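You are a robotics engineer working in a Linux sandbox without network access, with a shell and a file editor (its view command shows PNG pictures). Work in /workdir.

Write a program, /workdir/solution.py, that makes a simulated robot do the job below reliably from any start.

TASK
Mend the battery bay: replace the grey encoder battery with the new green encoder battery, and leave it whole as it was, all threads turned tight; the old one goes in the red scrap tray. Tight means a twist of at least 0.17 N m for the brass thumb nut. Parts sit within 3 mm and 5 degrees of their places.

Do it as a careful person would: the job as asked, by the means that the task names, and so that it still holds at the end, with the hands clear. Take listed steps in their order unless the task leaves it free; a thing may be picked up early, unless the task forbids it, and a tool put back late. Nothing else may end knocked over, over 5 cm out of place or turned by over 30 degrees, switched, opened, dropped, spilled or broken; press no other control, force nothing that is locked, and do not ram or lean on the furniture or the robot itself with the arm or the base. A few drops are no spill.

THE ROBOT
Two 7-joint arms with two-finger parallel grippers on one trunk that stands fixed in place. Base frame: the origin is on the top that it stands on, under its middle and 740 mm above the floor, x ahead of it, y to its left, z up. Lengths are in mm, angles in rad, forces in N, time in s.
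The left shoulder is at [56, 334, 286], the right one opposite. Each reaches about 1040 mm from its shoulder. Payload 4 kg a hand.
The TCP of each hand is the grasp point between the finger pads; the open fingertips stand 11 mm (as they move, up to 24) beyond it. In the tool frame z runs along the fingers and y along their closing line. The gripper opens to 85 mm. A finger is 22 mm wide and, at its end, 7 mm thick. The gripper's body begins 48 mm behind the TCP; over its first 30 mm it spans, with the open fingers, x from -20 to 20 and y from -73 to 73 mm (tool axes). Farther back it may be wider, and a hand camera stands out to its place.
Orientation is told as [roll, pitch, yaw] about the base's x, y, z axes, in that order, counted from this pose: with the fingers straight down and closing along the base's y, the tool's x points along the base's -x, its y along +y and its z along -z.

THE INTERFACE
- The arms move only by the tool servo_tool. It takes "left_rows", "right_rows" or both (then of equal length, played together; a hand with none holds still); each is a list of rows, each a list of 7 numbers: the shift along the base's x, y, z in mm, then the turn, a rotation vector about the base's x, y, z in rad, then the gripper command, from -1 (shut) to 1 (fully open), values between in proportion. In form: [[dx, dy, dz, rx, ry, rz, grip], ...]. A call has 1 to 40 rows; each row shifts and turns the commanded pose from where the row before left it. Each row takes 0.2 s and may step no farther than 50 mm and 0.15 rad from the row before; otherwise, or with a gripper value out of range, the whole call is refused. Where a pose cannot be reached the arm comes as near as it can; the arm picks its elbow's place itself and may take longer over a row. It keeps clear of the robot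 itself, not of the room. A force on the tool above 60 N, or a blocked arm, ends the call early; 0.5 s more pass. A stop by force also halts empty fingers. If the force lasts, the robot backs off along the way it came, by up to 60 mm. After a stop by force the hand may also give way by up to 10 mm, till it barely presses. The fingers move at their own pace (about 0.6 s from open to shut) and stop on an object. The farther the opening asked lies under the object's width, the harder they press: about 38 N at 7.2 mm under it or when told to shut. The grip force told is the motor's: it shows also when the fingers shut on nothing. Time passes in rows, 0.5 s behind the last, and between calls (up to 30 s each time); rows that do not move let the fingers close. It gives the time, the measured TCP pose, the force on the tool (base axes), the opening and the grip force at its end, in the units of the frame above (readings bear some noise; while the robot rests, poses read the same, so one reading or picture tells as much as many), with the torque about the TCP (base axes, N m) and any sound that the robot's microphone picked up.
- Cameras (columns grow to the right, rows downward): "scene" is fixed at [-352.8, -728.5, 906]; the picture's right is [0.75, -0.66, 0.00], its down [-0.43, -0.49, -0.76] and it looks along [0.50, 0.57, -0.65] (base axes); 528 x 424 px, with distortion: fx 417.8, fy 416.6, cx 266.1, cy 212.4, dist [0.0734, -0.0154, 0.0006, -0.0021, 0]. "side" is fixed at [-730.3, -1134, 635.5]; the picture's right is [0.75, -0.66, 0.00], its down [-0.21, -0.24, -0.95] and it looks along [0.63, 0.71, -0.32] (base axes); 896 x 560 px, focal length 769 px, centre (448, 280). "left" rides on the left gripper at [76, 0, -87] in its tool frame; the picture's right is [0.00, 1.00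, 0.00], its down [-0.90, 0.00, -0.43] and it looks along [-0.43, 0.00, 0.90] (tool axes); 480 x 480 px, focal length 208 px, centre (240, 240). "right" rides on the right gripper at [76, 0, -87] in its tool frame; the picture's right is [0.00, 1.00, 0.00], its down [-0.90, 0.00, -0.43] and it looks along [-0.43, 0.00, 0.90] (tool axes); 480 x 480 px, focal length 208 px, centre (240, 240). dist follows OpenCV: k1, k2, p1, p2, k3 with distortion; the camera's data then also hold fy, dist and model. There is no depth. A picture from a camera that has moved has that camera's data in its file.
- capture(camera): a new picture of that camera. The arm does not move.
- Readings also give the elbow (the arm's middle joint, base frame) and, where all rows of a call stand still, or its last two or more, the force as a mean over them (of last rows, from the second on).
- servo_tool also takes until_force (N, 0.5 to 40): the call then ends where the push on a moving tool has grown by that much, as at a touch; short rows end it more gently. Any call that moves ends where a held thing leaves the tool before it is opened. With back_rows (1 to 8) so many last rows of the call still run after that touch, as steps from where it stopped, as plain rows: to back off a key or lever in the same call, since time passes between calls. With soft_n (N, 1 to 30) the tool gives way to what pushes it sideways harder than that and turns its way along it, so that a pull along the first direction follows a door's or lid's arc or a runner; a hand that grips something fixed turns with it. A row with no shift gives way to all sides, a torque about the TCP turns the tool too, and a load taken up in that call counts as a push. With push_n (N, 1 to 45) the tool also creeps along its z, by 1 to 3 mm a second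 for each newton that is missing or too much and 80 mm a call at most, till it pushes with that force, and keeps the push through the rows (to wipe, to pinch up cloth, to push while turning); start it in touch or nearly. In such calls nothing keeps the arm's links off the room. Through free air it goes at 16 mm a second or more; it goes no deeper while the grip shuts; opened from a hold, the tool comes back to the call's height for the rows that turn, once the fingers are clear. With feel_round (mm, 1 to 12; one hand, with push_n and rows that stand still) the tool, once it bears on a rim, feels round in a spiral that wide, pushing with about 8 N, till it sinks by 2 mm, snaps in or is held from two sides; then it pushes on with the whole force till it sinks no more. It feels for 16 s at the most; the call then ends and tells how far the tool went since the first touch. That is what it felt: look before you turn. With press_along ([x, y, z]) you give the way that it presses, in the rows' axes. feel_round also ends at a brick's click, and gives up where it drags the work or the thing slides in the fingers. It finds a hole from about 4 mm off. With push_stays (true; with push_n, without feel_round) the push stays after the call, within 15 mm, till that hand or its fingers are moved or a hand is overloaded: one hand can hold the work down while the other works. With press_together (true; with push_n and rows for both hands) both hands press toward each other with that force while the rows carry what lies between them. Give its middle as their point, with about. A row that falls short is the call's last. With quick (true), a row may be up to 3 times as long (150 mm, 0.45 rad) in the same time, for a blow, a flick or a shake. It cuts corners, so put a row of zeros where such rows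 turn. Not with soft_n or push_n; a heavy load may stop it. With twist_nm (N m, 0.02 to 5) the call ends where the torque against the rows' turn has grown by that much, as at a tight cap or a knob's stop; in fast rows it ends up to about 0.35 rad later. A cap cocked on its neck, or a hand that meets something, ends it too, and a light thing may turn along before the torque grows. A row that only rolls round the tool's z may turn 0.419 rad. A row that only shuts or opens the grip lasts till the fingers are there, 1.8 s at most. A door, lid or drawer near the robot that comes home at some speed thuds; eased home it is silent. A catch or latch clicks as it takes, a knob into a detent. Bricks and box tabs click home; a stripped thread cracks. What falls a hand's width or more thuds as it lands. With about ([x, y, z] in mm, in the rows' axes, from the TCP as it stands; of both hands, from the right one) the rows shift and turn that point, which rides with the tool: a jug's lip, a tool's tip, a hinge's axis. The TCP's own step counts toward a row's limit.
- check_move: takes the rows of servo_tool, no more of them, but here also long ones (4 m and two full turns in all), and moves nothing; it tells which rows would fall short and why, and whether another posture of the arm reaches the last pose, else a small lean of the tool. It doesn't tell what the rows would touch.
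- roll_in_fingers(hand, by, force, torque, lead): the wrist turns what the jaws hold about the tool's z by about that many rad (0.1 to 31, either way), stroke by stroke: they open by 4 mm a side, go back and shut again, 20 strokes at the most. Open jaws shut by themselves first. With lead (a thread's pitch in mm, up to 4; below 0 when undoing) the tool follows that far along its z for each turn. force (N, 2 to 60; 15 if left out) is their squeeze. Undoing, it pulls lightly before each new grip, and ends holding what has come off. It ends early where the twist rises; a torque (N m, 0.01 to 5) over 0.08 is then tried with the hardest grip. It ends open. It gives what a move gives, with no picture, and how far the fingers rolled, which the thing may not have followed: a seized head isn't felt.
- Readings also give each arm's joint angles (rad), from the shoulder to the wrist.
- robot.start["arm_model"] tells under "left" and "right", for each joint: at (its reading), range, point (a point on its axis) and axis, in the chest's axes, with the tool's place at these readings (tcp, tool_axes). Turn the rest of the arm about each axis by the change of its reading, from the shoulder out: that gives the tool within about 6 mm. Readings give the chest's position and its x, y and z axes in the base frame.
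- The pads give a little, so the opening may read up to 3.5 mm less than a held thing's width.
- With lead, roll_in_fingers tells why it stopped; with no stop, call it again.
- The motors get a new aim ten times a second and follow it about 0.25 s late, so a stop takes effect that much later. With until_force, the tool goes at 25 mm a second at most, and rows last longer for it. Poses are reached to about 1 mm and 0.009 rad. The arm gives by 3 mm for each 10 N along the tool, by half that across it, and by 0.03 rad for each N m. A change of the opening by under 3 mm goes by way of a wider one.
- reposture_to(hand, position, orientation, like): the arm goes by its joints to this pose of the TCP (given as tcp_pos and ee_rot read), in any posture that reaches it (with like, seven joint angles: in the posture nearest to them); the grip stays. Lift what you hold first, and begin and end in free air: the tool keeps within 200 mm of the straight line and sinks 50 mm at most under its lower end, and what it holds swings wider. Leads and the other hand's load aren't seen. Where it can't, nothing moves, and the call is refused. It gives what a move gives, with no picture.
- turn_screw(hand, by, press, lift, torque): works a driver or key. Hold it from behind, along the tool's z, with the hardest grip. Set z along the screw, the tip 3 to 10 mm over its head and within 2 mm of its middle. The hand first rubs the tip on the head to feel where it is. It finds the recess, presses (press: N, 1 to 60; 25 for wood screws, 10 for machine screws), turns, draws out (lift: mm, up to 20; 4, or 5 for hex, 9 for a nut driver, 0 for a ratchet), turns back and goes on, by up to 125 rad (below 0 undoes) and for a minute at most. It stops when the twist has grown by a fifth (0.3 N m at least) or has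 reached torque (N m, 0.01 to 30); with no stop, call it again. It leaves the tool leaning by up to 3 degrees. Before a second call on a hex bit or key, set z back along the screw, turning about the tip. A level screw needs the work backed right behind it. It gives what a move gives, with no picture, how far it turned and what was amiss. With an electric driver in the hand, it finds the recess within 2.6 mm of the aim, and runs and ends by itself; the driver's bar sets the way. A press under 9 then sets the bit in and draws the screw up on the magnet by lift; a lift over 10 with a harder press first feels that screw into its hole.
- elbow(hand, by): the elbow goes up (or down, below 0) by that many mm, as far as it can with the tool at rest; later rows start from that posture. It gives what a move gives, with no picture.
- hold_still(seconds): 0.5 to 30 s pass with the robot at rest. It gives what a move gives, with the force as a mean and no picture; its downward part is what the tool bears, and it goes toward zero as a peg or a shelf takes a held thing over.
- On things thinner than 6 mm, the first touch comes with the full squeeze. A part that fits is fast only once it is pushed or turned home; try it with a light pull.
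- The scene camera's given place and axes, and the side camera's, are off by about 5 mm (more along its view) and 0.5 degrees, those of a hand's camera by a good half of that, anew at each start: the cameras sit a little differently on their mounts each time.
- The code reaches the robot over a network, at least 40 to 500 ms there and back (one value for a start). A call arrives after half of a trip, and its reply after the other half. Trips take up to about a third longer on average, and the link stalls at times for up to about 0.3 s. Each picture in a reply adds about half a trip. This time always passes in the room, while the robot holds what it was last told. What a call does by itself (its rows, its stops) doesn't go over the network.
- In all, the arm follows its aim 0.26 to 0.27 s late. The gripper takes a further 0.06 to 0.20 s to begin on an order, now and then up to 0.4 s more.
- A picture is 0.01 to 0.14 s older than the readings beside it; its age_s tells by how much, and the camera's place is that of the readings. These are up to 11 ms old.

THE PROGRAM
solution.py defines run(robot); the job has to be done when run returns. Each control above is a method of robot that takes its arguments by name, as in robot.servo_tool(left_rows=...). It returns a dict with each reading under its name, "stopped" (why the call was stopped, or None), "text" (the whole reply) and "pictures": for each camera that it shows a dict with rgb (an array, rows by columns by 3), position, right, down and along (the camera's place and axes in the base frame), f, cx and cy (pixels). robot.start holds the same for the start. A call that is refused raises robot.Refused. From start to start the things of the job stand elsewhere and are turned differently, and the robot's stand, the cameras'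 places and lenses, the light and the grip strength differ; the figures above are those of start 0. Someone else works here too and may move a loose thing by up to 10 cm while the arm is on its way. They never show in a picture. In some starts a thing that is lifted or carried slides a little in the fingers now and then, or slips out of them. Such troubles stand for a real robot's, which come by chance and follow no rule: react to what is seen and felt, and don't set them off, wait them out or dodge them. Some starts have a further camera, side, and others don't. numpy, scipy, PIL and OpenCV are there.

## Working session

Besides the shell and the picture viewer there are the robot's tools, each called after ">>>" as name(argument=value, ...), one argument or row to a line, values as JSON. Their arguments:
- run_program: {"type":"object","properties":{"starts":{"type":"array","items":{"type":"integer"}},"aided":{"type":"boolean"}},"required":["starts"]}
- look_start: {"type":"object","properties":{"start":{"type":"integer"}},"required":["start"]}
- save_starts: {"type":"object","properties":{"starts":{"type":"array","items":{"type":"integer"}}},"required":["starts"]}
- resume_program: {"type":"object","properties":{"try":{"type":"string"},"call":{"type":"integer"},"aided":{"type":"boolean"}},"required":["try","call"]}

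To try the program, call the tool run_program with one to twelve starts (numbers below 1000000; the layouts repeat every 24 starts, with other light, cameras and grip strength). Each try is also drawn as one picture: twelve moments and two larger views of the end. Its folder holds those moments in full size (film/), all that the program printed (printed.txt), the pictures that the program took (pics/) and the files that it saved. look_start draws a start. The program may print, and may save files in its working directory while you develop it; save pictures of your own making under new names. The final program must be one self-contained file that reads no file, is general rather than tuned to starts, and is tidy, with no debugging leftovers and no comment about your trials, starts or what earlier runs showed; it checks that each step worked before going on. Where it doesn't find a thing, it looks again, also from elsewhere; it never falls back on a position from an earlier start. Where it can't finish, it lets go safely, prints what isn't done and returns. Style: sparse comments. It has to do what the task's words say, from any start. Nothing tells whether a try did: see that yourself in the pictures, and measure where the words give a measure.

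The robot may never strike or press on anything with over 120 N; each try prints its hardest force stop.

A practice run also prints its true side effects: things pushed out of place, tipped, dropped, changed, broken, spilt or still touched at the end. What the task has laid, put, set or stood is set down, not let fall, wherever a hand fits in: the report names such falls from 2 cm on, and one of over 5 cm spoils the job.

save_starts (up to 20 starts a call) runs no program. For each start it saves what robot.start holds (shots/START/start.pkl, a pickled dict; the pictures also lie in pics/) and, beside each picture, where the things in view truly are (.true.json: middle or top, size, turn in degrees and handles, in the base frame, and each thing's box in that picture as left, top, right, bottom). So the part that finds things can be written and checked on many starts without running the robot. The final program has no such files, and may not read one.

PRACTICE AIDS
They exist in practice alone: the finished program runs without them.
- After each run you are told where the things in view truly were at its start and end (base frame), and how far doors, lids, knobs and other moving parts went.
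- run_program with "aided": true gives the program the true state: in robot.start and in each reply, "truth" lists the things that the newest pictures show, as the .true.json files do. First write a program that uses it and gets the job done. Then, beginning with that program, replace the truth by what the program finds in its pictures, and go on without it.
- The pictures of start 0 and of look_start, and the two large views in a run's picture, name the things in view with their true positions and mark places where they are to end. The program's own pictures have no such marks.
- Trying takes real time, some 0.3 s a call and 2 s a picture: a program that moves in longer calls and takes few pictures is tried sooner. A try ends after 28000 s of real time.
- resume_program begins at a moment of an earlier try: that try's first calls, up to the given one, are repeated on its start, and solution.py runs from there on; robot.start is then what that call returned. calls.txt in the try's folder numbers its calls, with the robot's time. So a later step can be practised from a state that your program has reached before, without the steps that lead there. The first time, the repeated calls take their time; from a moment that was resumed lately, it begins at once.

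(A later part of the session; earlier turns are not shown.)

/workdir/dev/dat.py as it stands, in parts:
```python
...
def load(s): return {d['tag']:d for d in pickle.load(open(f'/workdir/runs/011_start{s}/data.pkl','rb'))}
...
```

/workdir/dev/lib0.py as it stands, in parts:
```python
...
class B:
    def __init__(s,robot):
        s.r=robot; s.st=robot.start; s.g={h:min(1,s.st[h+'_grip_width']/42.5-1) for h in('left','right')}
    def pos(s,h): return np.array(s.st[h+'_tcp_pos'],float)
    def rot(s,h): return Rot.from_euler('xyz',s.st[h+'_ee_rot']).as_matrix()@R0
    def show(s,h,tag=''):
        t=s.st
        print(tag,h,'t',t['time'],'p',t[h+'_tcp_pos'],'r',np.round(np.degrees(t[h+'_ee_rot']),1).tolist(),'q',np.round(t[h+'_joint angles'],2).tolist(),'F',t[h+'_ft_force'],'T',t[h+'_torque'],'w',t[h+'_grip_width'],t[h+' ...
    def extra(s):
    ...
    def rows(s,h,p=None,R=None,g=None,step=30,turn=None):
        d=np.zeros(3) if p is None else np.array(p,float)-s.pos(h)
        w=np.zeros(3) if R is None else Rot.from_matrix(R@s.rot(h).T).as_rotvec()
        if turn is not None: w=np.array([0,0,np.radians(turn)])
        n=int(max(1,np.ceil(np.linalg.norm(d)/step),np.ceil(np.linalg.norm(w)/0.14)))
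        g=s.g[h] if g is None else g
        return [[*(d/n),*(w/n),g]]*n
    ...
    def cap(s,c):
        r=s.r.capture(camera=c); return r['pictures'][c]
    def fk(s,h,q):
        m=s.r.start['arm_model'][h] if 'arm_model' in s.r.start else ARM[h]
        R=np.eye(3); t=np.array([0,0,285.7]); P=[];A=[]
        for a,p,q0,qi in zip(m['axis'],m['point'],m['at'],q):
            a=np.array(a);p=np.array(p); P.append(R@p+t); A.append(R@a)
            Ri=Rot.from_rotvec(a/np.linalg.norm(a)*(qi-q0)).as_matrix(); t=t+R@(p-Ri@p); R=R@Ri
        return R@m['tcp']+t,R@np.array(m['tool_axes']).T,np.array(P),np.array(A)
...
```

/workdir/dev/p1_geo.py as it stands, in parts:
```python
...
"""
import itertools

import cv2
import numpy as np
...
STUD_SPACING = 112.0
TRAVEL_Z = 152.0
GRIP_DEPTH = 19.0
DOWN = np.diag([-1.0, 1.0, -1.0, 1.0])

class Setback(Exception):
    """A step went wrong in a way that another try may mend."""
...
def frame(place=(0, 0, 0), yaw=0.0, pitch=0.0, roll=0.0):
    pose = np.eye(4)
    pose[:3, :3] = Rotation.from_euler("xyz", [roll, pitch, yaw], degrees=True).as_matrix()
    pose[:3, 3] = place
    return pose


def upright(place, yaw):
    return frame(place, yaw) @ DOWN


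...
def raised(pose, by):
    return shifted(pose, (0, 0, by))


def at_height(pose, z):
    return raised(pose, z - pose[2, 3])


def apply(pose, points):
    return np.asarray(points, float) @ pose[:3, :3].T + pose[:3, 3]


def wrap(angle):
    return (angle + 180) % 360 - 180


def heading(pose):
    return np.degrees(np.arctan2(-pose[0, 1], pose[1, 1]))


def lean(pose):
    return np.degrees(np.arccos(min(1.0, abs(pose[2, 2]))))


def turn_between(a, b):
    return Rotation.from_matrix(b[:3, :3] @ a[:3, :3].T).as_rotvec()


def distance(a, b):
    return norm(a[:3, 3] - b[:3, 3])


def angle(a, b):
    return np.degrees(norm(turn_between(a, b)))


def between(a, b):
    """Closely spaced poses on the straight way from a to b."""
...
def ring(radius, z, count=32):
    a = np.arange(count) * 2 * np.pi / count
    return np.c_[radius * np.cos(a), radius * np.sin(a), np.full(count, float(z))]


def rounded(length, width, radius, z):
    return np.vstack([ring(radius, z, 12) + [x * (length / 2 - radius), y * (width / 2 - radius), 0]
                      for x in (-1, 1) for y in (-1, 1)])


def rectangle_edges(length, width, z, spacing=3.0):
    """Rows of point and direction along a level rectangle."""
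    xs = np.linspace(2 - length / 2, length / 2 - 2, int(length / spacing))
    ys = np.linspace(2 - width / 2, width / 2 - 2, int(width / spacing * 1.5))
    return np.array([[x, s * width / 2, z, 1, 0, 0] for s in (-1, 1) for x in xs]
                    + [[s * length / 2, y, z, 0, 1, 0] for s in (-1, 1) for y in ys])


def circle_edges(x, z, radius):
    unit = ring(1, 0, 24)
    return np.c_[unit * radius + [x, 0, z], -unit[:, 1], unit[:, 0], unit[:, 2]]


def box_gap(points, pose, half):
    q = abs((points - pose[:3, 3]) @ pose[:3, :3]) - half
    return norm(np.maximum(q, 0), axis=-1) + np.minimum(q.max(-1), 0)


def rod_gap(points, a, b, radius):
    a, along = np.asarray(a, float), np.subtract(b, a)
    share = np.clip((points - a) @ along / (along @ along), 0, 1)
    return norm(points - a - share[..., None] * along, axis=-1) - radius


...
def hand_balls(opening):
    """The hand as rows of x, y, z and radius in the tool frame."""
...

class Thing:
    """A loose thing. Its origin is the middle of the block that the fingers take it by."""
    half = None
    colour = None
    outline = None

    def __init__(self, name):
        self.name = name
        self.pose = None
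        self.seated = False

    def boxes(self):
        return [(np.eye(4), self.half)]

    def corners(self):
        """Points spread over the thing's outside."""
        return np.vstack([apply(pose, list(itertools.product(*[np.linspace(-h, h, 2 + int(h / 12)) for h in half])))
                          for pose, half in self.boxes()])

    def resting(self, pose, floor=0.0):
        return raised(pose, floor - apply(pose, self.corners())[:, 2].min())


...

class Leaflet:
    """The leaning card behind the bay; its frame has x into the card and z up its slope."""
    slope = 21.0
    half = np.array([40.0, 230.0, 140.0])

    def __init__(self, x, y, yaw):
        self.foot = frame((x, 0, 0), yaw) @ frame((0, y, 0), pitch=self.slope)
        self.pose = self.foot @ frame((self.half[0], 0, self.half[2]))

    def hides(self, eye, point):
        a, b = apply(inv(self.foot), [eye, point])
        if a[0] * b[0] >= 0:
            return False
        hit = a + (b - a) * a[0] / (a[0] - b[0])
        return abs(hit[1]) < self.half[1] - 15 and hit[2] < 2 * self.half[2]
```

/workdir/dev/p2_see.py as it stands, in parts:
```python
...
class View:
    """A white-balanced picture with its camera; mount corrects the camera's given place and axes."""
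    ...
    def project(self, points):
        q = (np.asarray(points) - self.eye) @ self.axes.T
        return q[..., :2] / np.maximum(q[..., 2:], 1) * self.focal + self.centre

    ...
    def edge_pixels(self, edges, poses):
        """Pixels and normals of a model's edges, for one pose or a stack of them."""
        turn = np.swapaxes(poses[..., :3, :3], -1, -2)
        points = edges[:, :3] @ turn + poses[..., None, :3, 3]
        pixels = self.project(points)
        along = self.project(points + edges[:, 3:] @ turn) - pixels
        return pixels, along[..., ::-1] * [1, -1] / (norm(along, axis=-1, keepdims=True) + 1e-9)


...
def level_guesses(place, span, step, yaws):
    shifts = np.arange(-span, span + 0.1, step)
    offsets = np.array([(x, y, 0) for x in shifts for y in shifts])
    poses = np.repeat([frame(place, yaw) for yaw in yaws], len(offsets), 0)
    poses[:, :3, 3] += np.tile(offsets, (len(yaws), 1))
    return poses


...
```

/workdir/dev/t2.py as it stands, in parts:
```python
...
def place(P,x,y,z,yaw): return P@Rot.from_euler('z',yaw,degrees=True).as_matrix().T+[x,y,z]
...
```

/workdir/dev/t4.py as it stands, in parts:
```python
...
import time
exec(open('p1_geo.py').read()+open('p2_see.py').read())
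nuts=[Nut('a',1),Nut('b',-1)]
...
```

View /tmp/m.png

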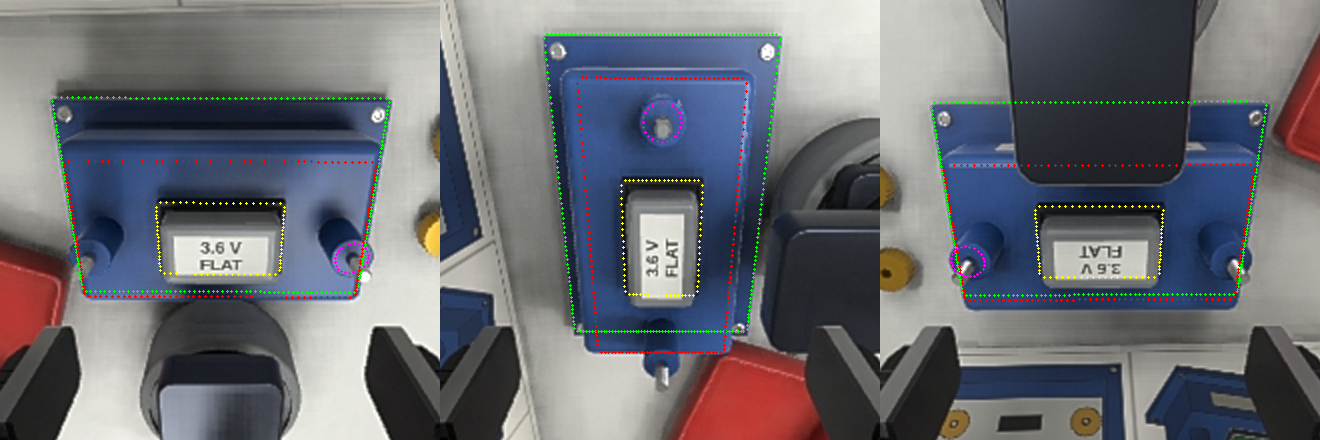

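```bash
cd /workdir/dev; python3 - <<'E'
s=open('p1_geo.py').read()
a=s.index('class Thing:'); b=s.index('class Leaflet:')
new='''class Grasp(NamedTuple):
    hand: np.ndarray
    width: float
    cost: float


class Thing:
    """A loose thing. Its origin is the middle of the block that the fingers take it by."""
    half = None
    colour = None
    outline = None
    grip_depth = 19.0
    closing_axes = [frame(yaw=yaw) for yaw in (0, 180)]

    def __init__(self, name):
        self.name = name
        self.pose = None
        self.seated = False

    def boxes(self):
        return [(np.eye(4), self.half)]

    def corners(self):
        """Points spread over the thing's outside."""
        return np.vstack([apply(pose, list(itertools.product(*[np.linspace(-h, h, 2 + int(h / 12)) for h in half])))
                          for pose, half in self.boxes()])

    def resting(self, pose, floor=0.0):
        return raised(pose, floor - apply(pose, self.corners())[:, 2].min())

    def width(self, axis):
        return 2 * norm(self.half * axis)

    def grasps(self):
        """Ways to take the thing as it lies, with the hand's pose in the thing's frame."""
        for turn in self.closing_axes:
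            closing = self.pose @ turn
            if abs(closing[2, 1]) > 0.4:
                continue
            width = self.width(turn[:3, 1])
            for pitch in (0,) if self.seated else (0, 15, -15, 30, -30, 45, -45):
                hand = frame(self.pose[:3, 3], heading(closing), pitch) @ DOWN
                yield Grasp(inv(self.pose) @ backed(hand, self.grip_depth + abs(pitch) / 7), width,
                            abs(pitch) / 6 + width / 10)


class Nut(Thing):
    half = np.array([12.0, 12.0, 8.0])
    colour = "brass"
    outline = np.vstack([ring(12.9, -5), ring(12.9, 6.3), ring(11.3, 8)])
    closing_axes = [frame(yaw=yaw) for yaw in range(0, 360, 30)]
    entry = 18.0

    def __init__(self, name, side):
        super().__init__(name)
        self.seat = frame((side * STUD_SPACING / 2, 0, 90))


class Battery(Thing):
    half = np.array([26.0, 15.0, 12.5])
    outline = np.vstack([rounded(52.4, 30.4, 4.5, -3.3), rounded(52.4, 30.4, 4.5, 8.3),
                         rounded(49.8, 27.8, 3.2, 11.3), rounded(43.8, 21.8, 0.2, 12.7)])
    grip_depth = 22.0
    closing_axes = [frame(yaw=yaw) for yaw in range(0, 360, 90)]
    seat = frame((0, 0, 62.5))
    entry = 12.0

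    def __init__(self, name, colour):
        super().__init__(name)
        self.colour = colour


class Cover(Thing):
    half = np.array([17.0, 7.0, 7.0])
    edges = np.vstack([rectangle_edges(140, 46, -7, 4.0), circle_edges(-STUD_SPACING / 2, -7, 3.6),
                       circle_edges(STUD_SPACING / 2, -7, 3.6)])
    seat = frame((0, 0, 89))
    entry = 22.0

    def boxes(self):
        return super().boxes() + [(frame((0, 0, -9.5)), np.array([70.0, 23.0, 2.5]))]


class Tray(Thing):
    half = np.array([60.0, 55.0, 12.5])
    colour = "red"
    floor = 4.0
    outline = np.vstack([rounded(121, 111, 10, -10.5), rounded(121, 111, 10, 11)])

    def boxes(self):
        walls = [(frame((s * 57.5, 0, 0)), np.array([2.5, 55, 12.5])) for s in (-1, 1)]
        walls += [(frame((0, s * 52.5, 0)), np.array([60, 2.5, 12.5])) for s in (-1, 1)]
        return walls


'''
s=s[:a]+new+s[b:]
s=s.replace('slope = 21.0','slope = 18.0').replace('GRIP_DEPTH = 19.0\n','').replace('import itertools\n','import itertools\nfrom typing import NamedTuple\n')
s=s.replace('''def at_height(pose, z):
    return raised(pose, z - pose[2, 3])
''','''def at_height(pose, z):
    return raised(pose, z - pose[2, 3])


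def backed(hand, by):
    return hand @ frame((0, 0, -by))


def hovering(hand):
    """The hand drawn back along its own axis to the height at which it travels."""
    return backed(hand, max(0.0, (TRAVEL_Z - hand[2, 3]) / -hand[2, 2]))
''')
s=s.replace('''    return np.asarray(points, float) @ pose[:3, :3].T + pose[:3, 3]
''','''    """The points under a pose, or under each of a stack of poses."""
    moved = np.asarray(points, float) @ np.swapaxes(pose[..., :3, :3], -1, -2)
    return moved + (pose[:3, 3] if pose.ndim == 2 else pose[:, None, :3, 3])
''')
s=s.replace('np.arctan2(-pose[0, 1], pose[1, 1])','np.arctan2(-pose[..., 0, 1], pose[..., 1, 1])').replace('np.arccos(min(1.0, abs(pose[2, 2])))','np.arccos(np.clip(-hand[..., 2, 2], -1, 1))').replace('def lean(pose)','def lean(hand)')
open('p1_geo.py','w').write(s)
s=open('p2_see.py').read()
s=s.replace('''        turn = np.swapaxes(poses[..., :3, :3], -1, -2)
        points = edges[:, :3] @ turn + poses[..., None, :3, 3]
        pixels = self.project(points)
        along = self.project(points + edges[:, 3:] @ turn) - pixels
''','''        pixels = self.project(apply(poses, edges[:, :3]))
        along = self.project(apply(poses, edges[:, :3] + edges[:, 3:])) - pixels
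''')
open('p2_see.py','w').write(s)
E
cat > p3_arm.py <<'E'


# ---------------------------------------------------------------- the arms

UPPER_ARM, FOREARM, HAND_LENGTH = 420.8, 314.3, 310.0
STILL = [0.0] * 6


def steps_between(a, b, step):
    count = int(np.ceil(max(distance(a, b) / step, angle(a, b) / 8, 1)))
    return [np.r_[b[:3, 3] - a[:3, 3], turn_between(a, b)] / count] * count


def rolls(by, step=11.3):
    count = int(np.ceil(max(abs(by) / step, 1)))
    return [[0, 0, 0, 0, 0, np.radians(by) / count]] * count


class Arm:
    def __init__(self, robot, name):
        self.robot, self.name = robot, name
        self.side = 1 if name == "left" else -1
        foot = robot.start["arm_model"][name]["point"][0]
        self.shoulder = np.add(robot.start["chest position"], [foot[0], foot[1], 0])
        self.mount = np.zeros(6)
        self.bay = None
        self.opening = 85.0
        self.load = None
        self.grasp = None
        self.read(robot.start)

    def read(self, reply):
        self.pose = frame(reply[self.name + "_tcp_pos"], *np.degrees(reply[self.name + "_ee_rot"])[::-1]) @ DOWN
        self.force, self.torque, self.width, self.joints = (
            np.array(reply[f"{self.name}_{key}"]) for key in ("ft_force", "torque", "grip_width", "joint angles"))
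        self.stopped, self.text = reply["stopped"], reply["text"]
        if self.load and self.width < self.opening + 2:
            lost, self.load = self.load, None
            lost.pose = None
            raise Setback(f"the {lost.name} slipped out of the fingers")

    def mirrored(self, x, y, z, yaw):
        """An upright pose, given for the left arm, as this arm takes it."""
        return upright((x, self.side * y, z), self.side * yaw)

    def posture(self, hands):
        """Joint angles for a stack of poses with the elbow right above the arm's line, and which are in reach."""
        wrist = hands[:, :3, 3] - HAND_LENGTH * hands[:, :3, 2] - self.shoulder
        bearing = np.arctan2(wrist[:, 1], wrist[:, 0])
        cosine = ((wrist ** 2).sum(1) - UPPER_ARM ** 2 - FOREARM ** 2) / (2 * UPPER_ARM * FOREARM)
        bend = np.arccos(np.clip(cosine, -1, 1))
        stoop = (np.arctan2(norm(wrist[:, :2], axis=1), wrist[:, 2])
                 - np.arctan2(FOREARM * np.sin(bend), UPPER_ARM + FOREARM * np.cos(bend)))
        rest = Rotation.from_euler("ZY", np.c_[bearing, stoop + bend]).inv().as_matrix() @ hands[:, :3, :3]
        swivel, flex = np.arctan2(rest[:, 1, 2], rest[:, 0, 2]), np.arccos(np.clip(rest[:, 2, 2], -1, 1))
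        roll = np.arctan2(-rest[:, 2, 1], rest[:, 2, 0])
        joints = np.c_[-self.side * bearing, stoop, 0 * bend, bend, self.side * swivel, flex, self.side * roll]
        return joints, (abs(bend - 1.4) < 1.05) & (abs(swivel) < 1.5) & (abs(flex - 1.1) < 0.86) & (abs(roll) < 2.8)

    def turning(self, place, start, end):
        """The upright poses between two headings, the way round that the wrist allows."""
        neutral = np.degrees(np.arctan2(self.shoulder[1] - place[1], self.shoulder[0] - place[0]))
        start, end = wrap(start - neutral), wrap(end - neutral)
        return np.array([upright(place, neutral + a) for a in np.linspace(start, end, 2 + int(abs(end - start) / 15))])

    def servo(self, rows, **options):
        grip = float(np.clip(self.opening / 42.5 - 1, -1, 1))
        for first in range(0, len(rows), 40):
            batch = [[*map(float, row), grip] for row in rows[first:first + 40]]
            self.read(self.robot.servo_tool(**{self.name + "_rows": batch}, **options))
            if self.stopped:
                return

    def grip(self, opening):
        if opening != self.opening:
            self.opening = opening
            self.servo([STILL])

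    def move(self, goal, tolerance=3.0, step=30.0, **options):
        """Go straight to a pose through free air."""
        for _ in range(5):
            if distance(self.pose, goal) < tolerance and angle(self.pose, goal) < max(tolerance / 2, 0.3):
                return
            self.servo(steps_between(self.pose, goal, step), **options)
            if self.stopped:
                raise Setback(f"the {self.name} hand met something")
            if distance(self.pose, goal) > 15:
                break
        if distance(self.pose, goal) > tolerance + 3 or angle(self.pose, goal) > 4:
            raise Setback(f"the {self.name} hand fell short of its goal")

    def touch(self, goal, force=3.5, step=1.5):
        """Go slowly toward a pose; tells whether something was met."""
        self.servo(steps_between(self.pose, goal, step), until_force=force)
        return bool(self.stopped)

    def swing(self, goal):
        """Go to a pose by the joints, which also brings the elbow back above the arm's line."""
        orientation = Rotation.from_matrix((goal @ DOWN)[:3, :3]).as_euler("xyz")
        self.read(self.robot.reposture_to(hand=self.name, position=goal[:3, 3].tolist(),
                                          orientation=orientation.tolist(),
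                                          like=self.posture(goal[None])[0][0].tolist()))
        if self.stopped or distance(self.pose, goal) > 10:
            raise Setback(f"the {self.name} arm was held up")

    def twist(self, readings=1):
        """The torque against tightening, at rest."""
        total = 0.0
        for _ in range(readings):
            self.read(self.robot.hold_still(seconds=0.5))
            total += self.torque[2]
        return total / readings

    def look(self):
        return View(self.robot.capture(camera=self.name)["pictures"][self.name], self.mount)


# ---------------------------------------------------------------- planning

BENCH_DEPTH = 335.0
FINGER_ROOM = 13.0
CAMERA_POST = [((0, 0, -10), (0, 0, 0), 68), ((0, 0, 0), (0, 0, 70), 42), ((-8, 0, 105), (-145, 0, 720), 26)]
CAMERA_BRACKET = (frame((-13, 0, 96.5)), np.array([90.0, 29.0, 11.5]))
BAY_PLATE = np.array([88.0, 58.0, 5.0])
BAY_PARTS = [((0, 0, 25), (73, 42, 25))] + [((s * STUD_SPACING / 2, 0, z), half) for s in (-1, 1)
                                            for z, half in ((63.5, (7, 7, 13.5)), (86, (3, 3, 8.5)))]


def crowding(gap, wanted):
    return 12 * np.maximum(0, 1 - gap / wanted) ** 2


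class Cell:
    """What is known of the surroundings, and where a hand fits among them."""

    def __init__(self, arms, things):
        self.arms, self.things = arms, things
        self.bay = None
        self.leaflet = None
        self.barred = []
        self.rods = list(CAMERA_POST)
        for arm in arms:
            foot = arm.shoulder * [1, 1, 0]
            self.rods += [(foot, arm.shoulder + [0, 0, 120], 56), (arm.shoulder, arm.shoulder + [0, 0, 1], 74),
                          (foot - [45, 0, 0], foot + [-45, 0, 50], 40)]

    def hub(self):
        return at_height(self.bay, TRAVEL_Z)[:3, 3]

    def gap(self, points, ignored):
        """How far points are from everything but the bench top and one thing."""
        boxes = [CAMERA_BRACKET] + [(self.bay @ frame(place), half) for place, half in BAY_PARTS]
        boxes += [(thing.pose @ pose, half) for thing in self.things if thing is not ignored and thing.pose is not None
                  for pose, half in thing.boxes()]
        gaps = [box_gap(points, *box) for box in boxes] + [rod_gap(points, *rod) for rod in self.rods]
        gaps += [BENCH_DEPTH - points[..., 0], box_gap(points, self.leaflet.pose, self.leaflet.half) - 6]
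        return np.min(gaps, 0)

    def room(self, arm, way, opening, thing=None, grasp=None):
        """The least room about the hand, and about what it holds, along a stack of poses."""
        if not arm.posture(way)[1].all():
            return -np.inf
        balls = hand_balls(opening)
        if grasp:
            balls = np.vstack([balls, np.insert(apply(inv(grasp.hand), thing.corners()), 3, 0, axis=1)])
        return (self.gap(apply(way, balls[:, :3]), thing) - balls[:, 3]).min()

    def access_cost(self, arm, hand, thing, grasp):
        """The cost of opening the fingers at a pose and carrying the thing between there and the bay."""
        if any(distance(hand, other) < 12 and angle(hand, other) < 10 for other in self.barred):
            return np.inf
        hover, least = hovering(hand), np.inf
        for way, opening, held in ((hand[None], grasp.width + FINGER_ROOM, None),
                                   (between(hand, hover), grasp.width + FINGER_ROOM, None),
                                   (between(backed(hand, 35), hover), grasp.width, grasp),
                                   (between(hover, upright(self.hub(), heading(hover))), grasp.width, grasp)):
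            least = min(least, self.room(arm, way, opening, thing, held))
            if least < 1:
                return np.inf
        return crowding(least, 15)

    def choose_target(self, arm, thing, grasp, hand, targets):
        """The cheapest of the targets for a thing so held, as (cost, pose)."""
        hands = targets.poses @ grasp.hand
        costs = targets.costs + lean(hands) / 6 + abs(wrap(heading(hands) - heading(hand))) / 60
        usable = np.flatnonzero((lean(hands) < targets.lean + 5) & arm.posture(hands)[1])
        best = np.inf, None
        for i in usable[np.argsort(costs[usable])][:120]:
            if costs[i] > best[0] - 0.5:
                break
            cost = costs[i] + self.access_cost(arm, hands[i], thing, grasp)
            if cost < best[0]:
                best = cost, targets.poses[i]
        return best

    def choose_grasp(self, thing, targets, active):
        """The arm and grasp that take the thing to one of the targets most easily, or None."""
        picks = [(grasp.cost + 6 * (arm is not active) + self.access_cost(arm, thing.pose @ grasp.hand, thing, grasp),
                  arm, grasp) for arm in self.arms for grasp in thing.grasps()]
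        plans = []
        for cost, arm, grasp in sorted(picks, key=lambda pick: pick[0]):
            if cost == np.inf or len(plans) == 4:
                break
            onward = self.choose_target(arm, thing, grasp, thing.pose @ grasp.hand, targets)[0]
            if onward < np.inf:
                plans.append((cost + onward, arm, grasp))
        return min(plans, key=lambda plan: plan[0])[1:] if plans else None

    def spots(self, thing):
        """Free places on the bench for a thing, near the bay and well apart from the rest."""
        poses = level_guesses(thing.resting(self.bay)[:3, 3], 288, 16, heading(self.bay) + np.arange(0, 180, 30))
        poses = poses[abs(poses[:, 0, 3] - BENCH_DEPTH / 2) < BENCH_DEPTH / 2 - 20]
        points = apply(poses, thing.corners())
        gaps = np.minimum(self.gap(points, thing), box_gap(points, self.bay, BAY_PLATE) + 4).min(1)
        costs = crowding(gaps, 45) + norm(poses[:, :3, 3] - self.bay[:3, 3], axis=1) / 40
        poses, costs = poses[gaps > 12], costs[gaps > 12]
        return Targets(np.vstack([poses, poses @ frame(yaw=180)]), np.r_[costs, costs], 45)
E
python3 - <<'E'
s=open('/workdir/dev/p1_geo.py').read()
s=s.replace('''class Thing:''','''class Targets(NamedTuple):
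    poses: np.ndarray
    costs: np.ndarray
    lean: float


class Thing:''')
open('/workdir/dev/p1_geo.py','w').write(s)
E
cat > t5.py <<'E'
import pickle,types,time
exec(open('lib0.py').read())
exec(open('p1_geo.py').read()+open('p2_see.py').read()+open('p3_arm.py').read())
st=pickle.load(open('/workdir/shots/0/start.pkl','rb')); rb=types.SimpleNamespace(start=st); b=B(rb)
for h in('left','right'):
    a=Arm(rb,h)
    for P in (a.mirrored(115,0,150,90),a.mirrored(150,740,400,0),frame((100,-a.side*150,40),30,30)@DOWN,frame((100,-a.side*150,40),200,-30)@DOWN):
        q,ok=a.posture(P[None]); t,R,_,_=b.fk(h,q[0]); print(h,q.round(2),ok,(t-P[:3,3]).round(1),abs(R-P[:3,:3]).max().round(3))
    W=[a.mirrored(*w) for w in((150,740,400,0),(180,520,410,-45),(215,330,420,-90),(165,120,340,180))]
    Q=a.posture(np.array(W))[0]; print(Q.round(2))
    for q0,q1 in zip(Q,Q[1:]):
        mx=[];el=[]
        for s in np.linspace(0,1,21):
            t,R,Pn,_=b.fk(h,q0+s*(q1-q0)); hb=hand_balls(85); mx.append(((hb[:,:3]@R.T+t)[:,0]+hb[:,3]).max()); el.append(Pn[3])
        print('max x',round(max(mx)),np.min(el,0).round(),np.max(el,0).round())
E
python3 t5.py
```

```text
left [[ 1.41  0.29  0.    2.1  -0.    0.75  0.17]] [ True] [-1.3 -0.4  0.4] 0.0
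left [[-1.35  0.25  0.    1.26  0.    1.62 -1.79]] [ True] [ 1.3 -0.3  0.5] 0.0
left [[ 1.16  0.77  0.    1.89 -0.96  0.65  2.28]] [ True] [-0.8 -0.7  0.5] 0.0
left [[ 1.16  0.8   0.    1.79 -0.81  0.76 -0.85]] [ True] [-0.8 -0.8  0.5] 0.0
[[-1.35  0.25  0.    1.26  0.    1.62 -1.79]
 [-1.01 -0.21  0.    1.71  0.    1.64 -1.35]
 [ 0.   -0.38  0.    1.78  0.    1.74 -1.57]
 [ 1.11 -0.18  0.    1.91 -0.    1.41 -1.11]]
max x 243 [  8. 258. 693.] [ 77. 435. 707.]
max x 303 [-95. 258. 677.] [  8. 336. 697.]
max x 306 [-95. 336. 677.] [ 31. 404. 700.]
right [[ 1.41  0.29  0.    2.1  -0.    0.75  0.17]] [ True] [-1.4  0.1  0.5] 0.0
right [[-1.35  0.25  0.    1.26 -0.    1.63 -1.79]] [ True] [1.4 0.1 0.5] 0.0
right [[ 1.27  0.98  0.    1.32 -0.36  1.26  2.58]] [ True] [-1.1  0.5  0.5] 0.0
right [[ 1.24  0.95  0.    1.41 -0.43  1.17 -0.64]] [ True] [-1.   0.6  0.5] 0.0
[[-1.35  0.25  0.    1.26 -0.    1.63 -1.79]
 [-1.01 -0.21  0.    1.71  0.    1.64 -1.35]
 [-0.   -0.38  0.    1.78 -0.    1.74 -1.57]
 [ 1.11 -0.18  0.    1.91 -0.    1.41 -1.11]]
max x 243 [   8. -435.  693.] [  78. -258.  707.]
max x 303 [ -95. -335.  677.] [   8. -258.  697.]
max x 306 [ -95. -404.  677.] [  31. -335.  700.]
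```

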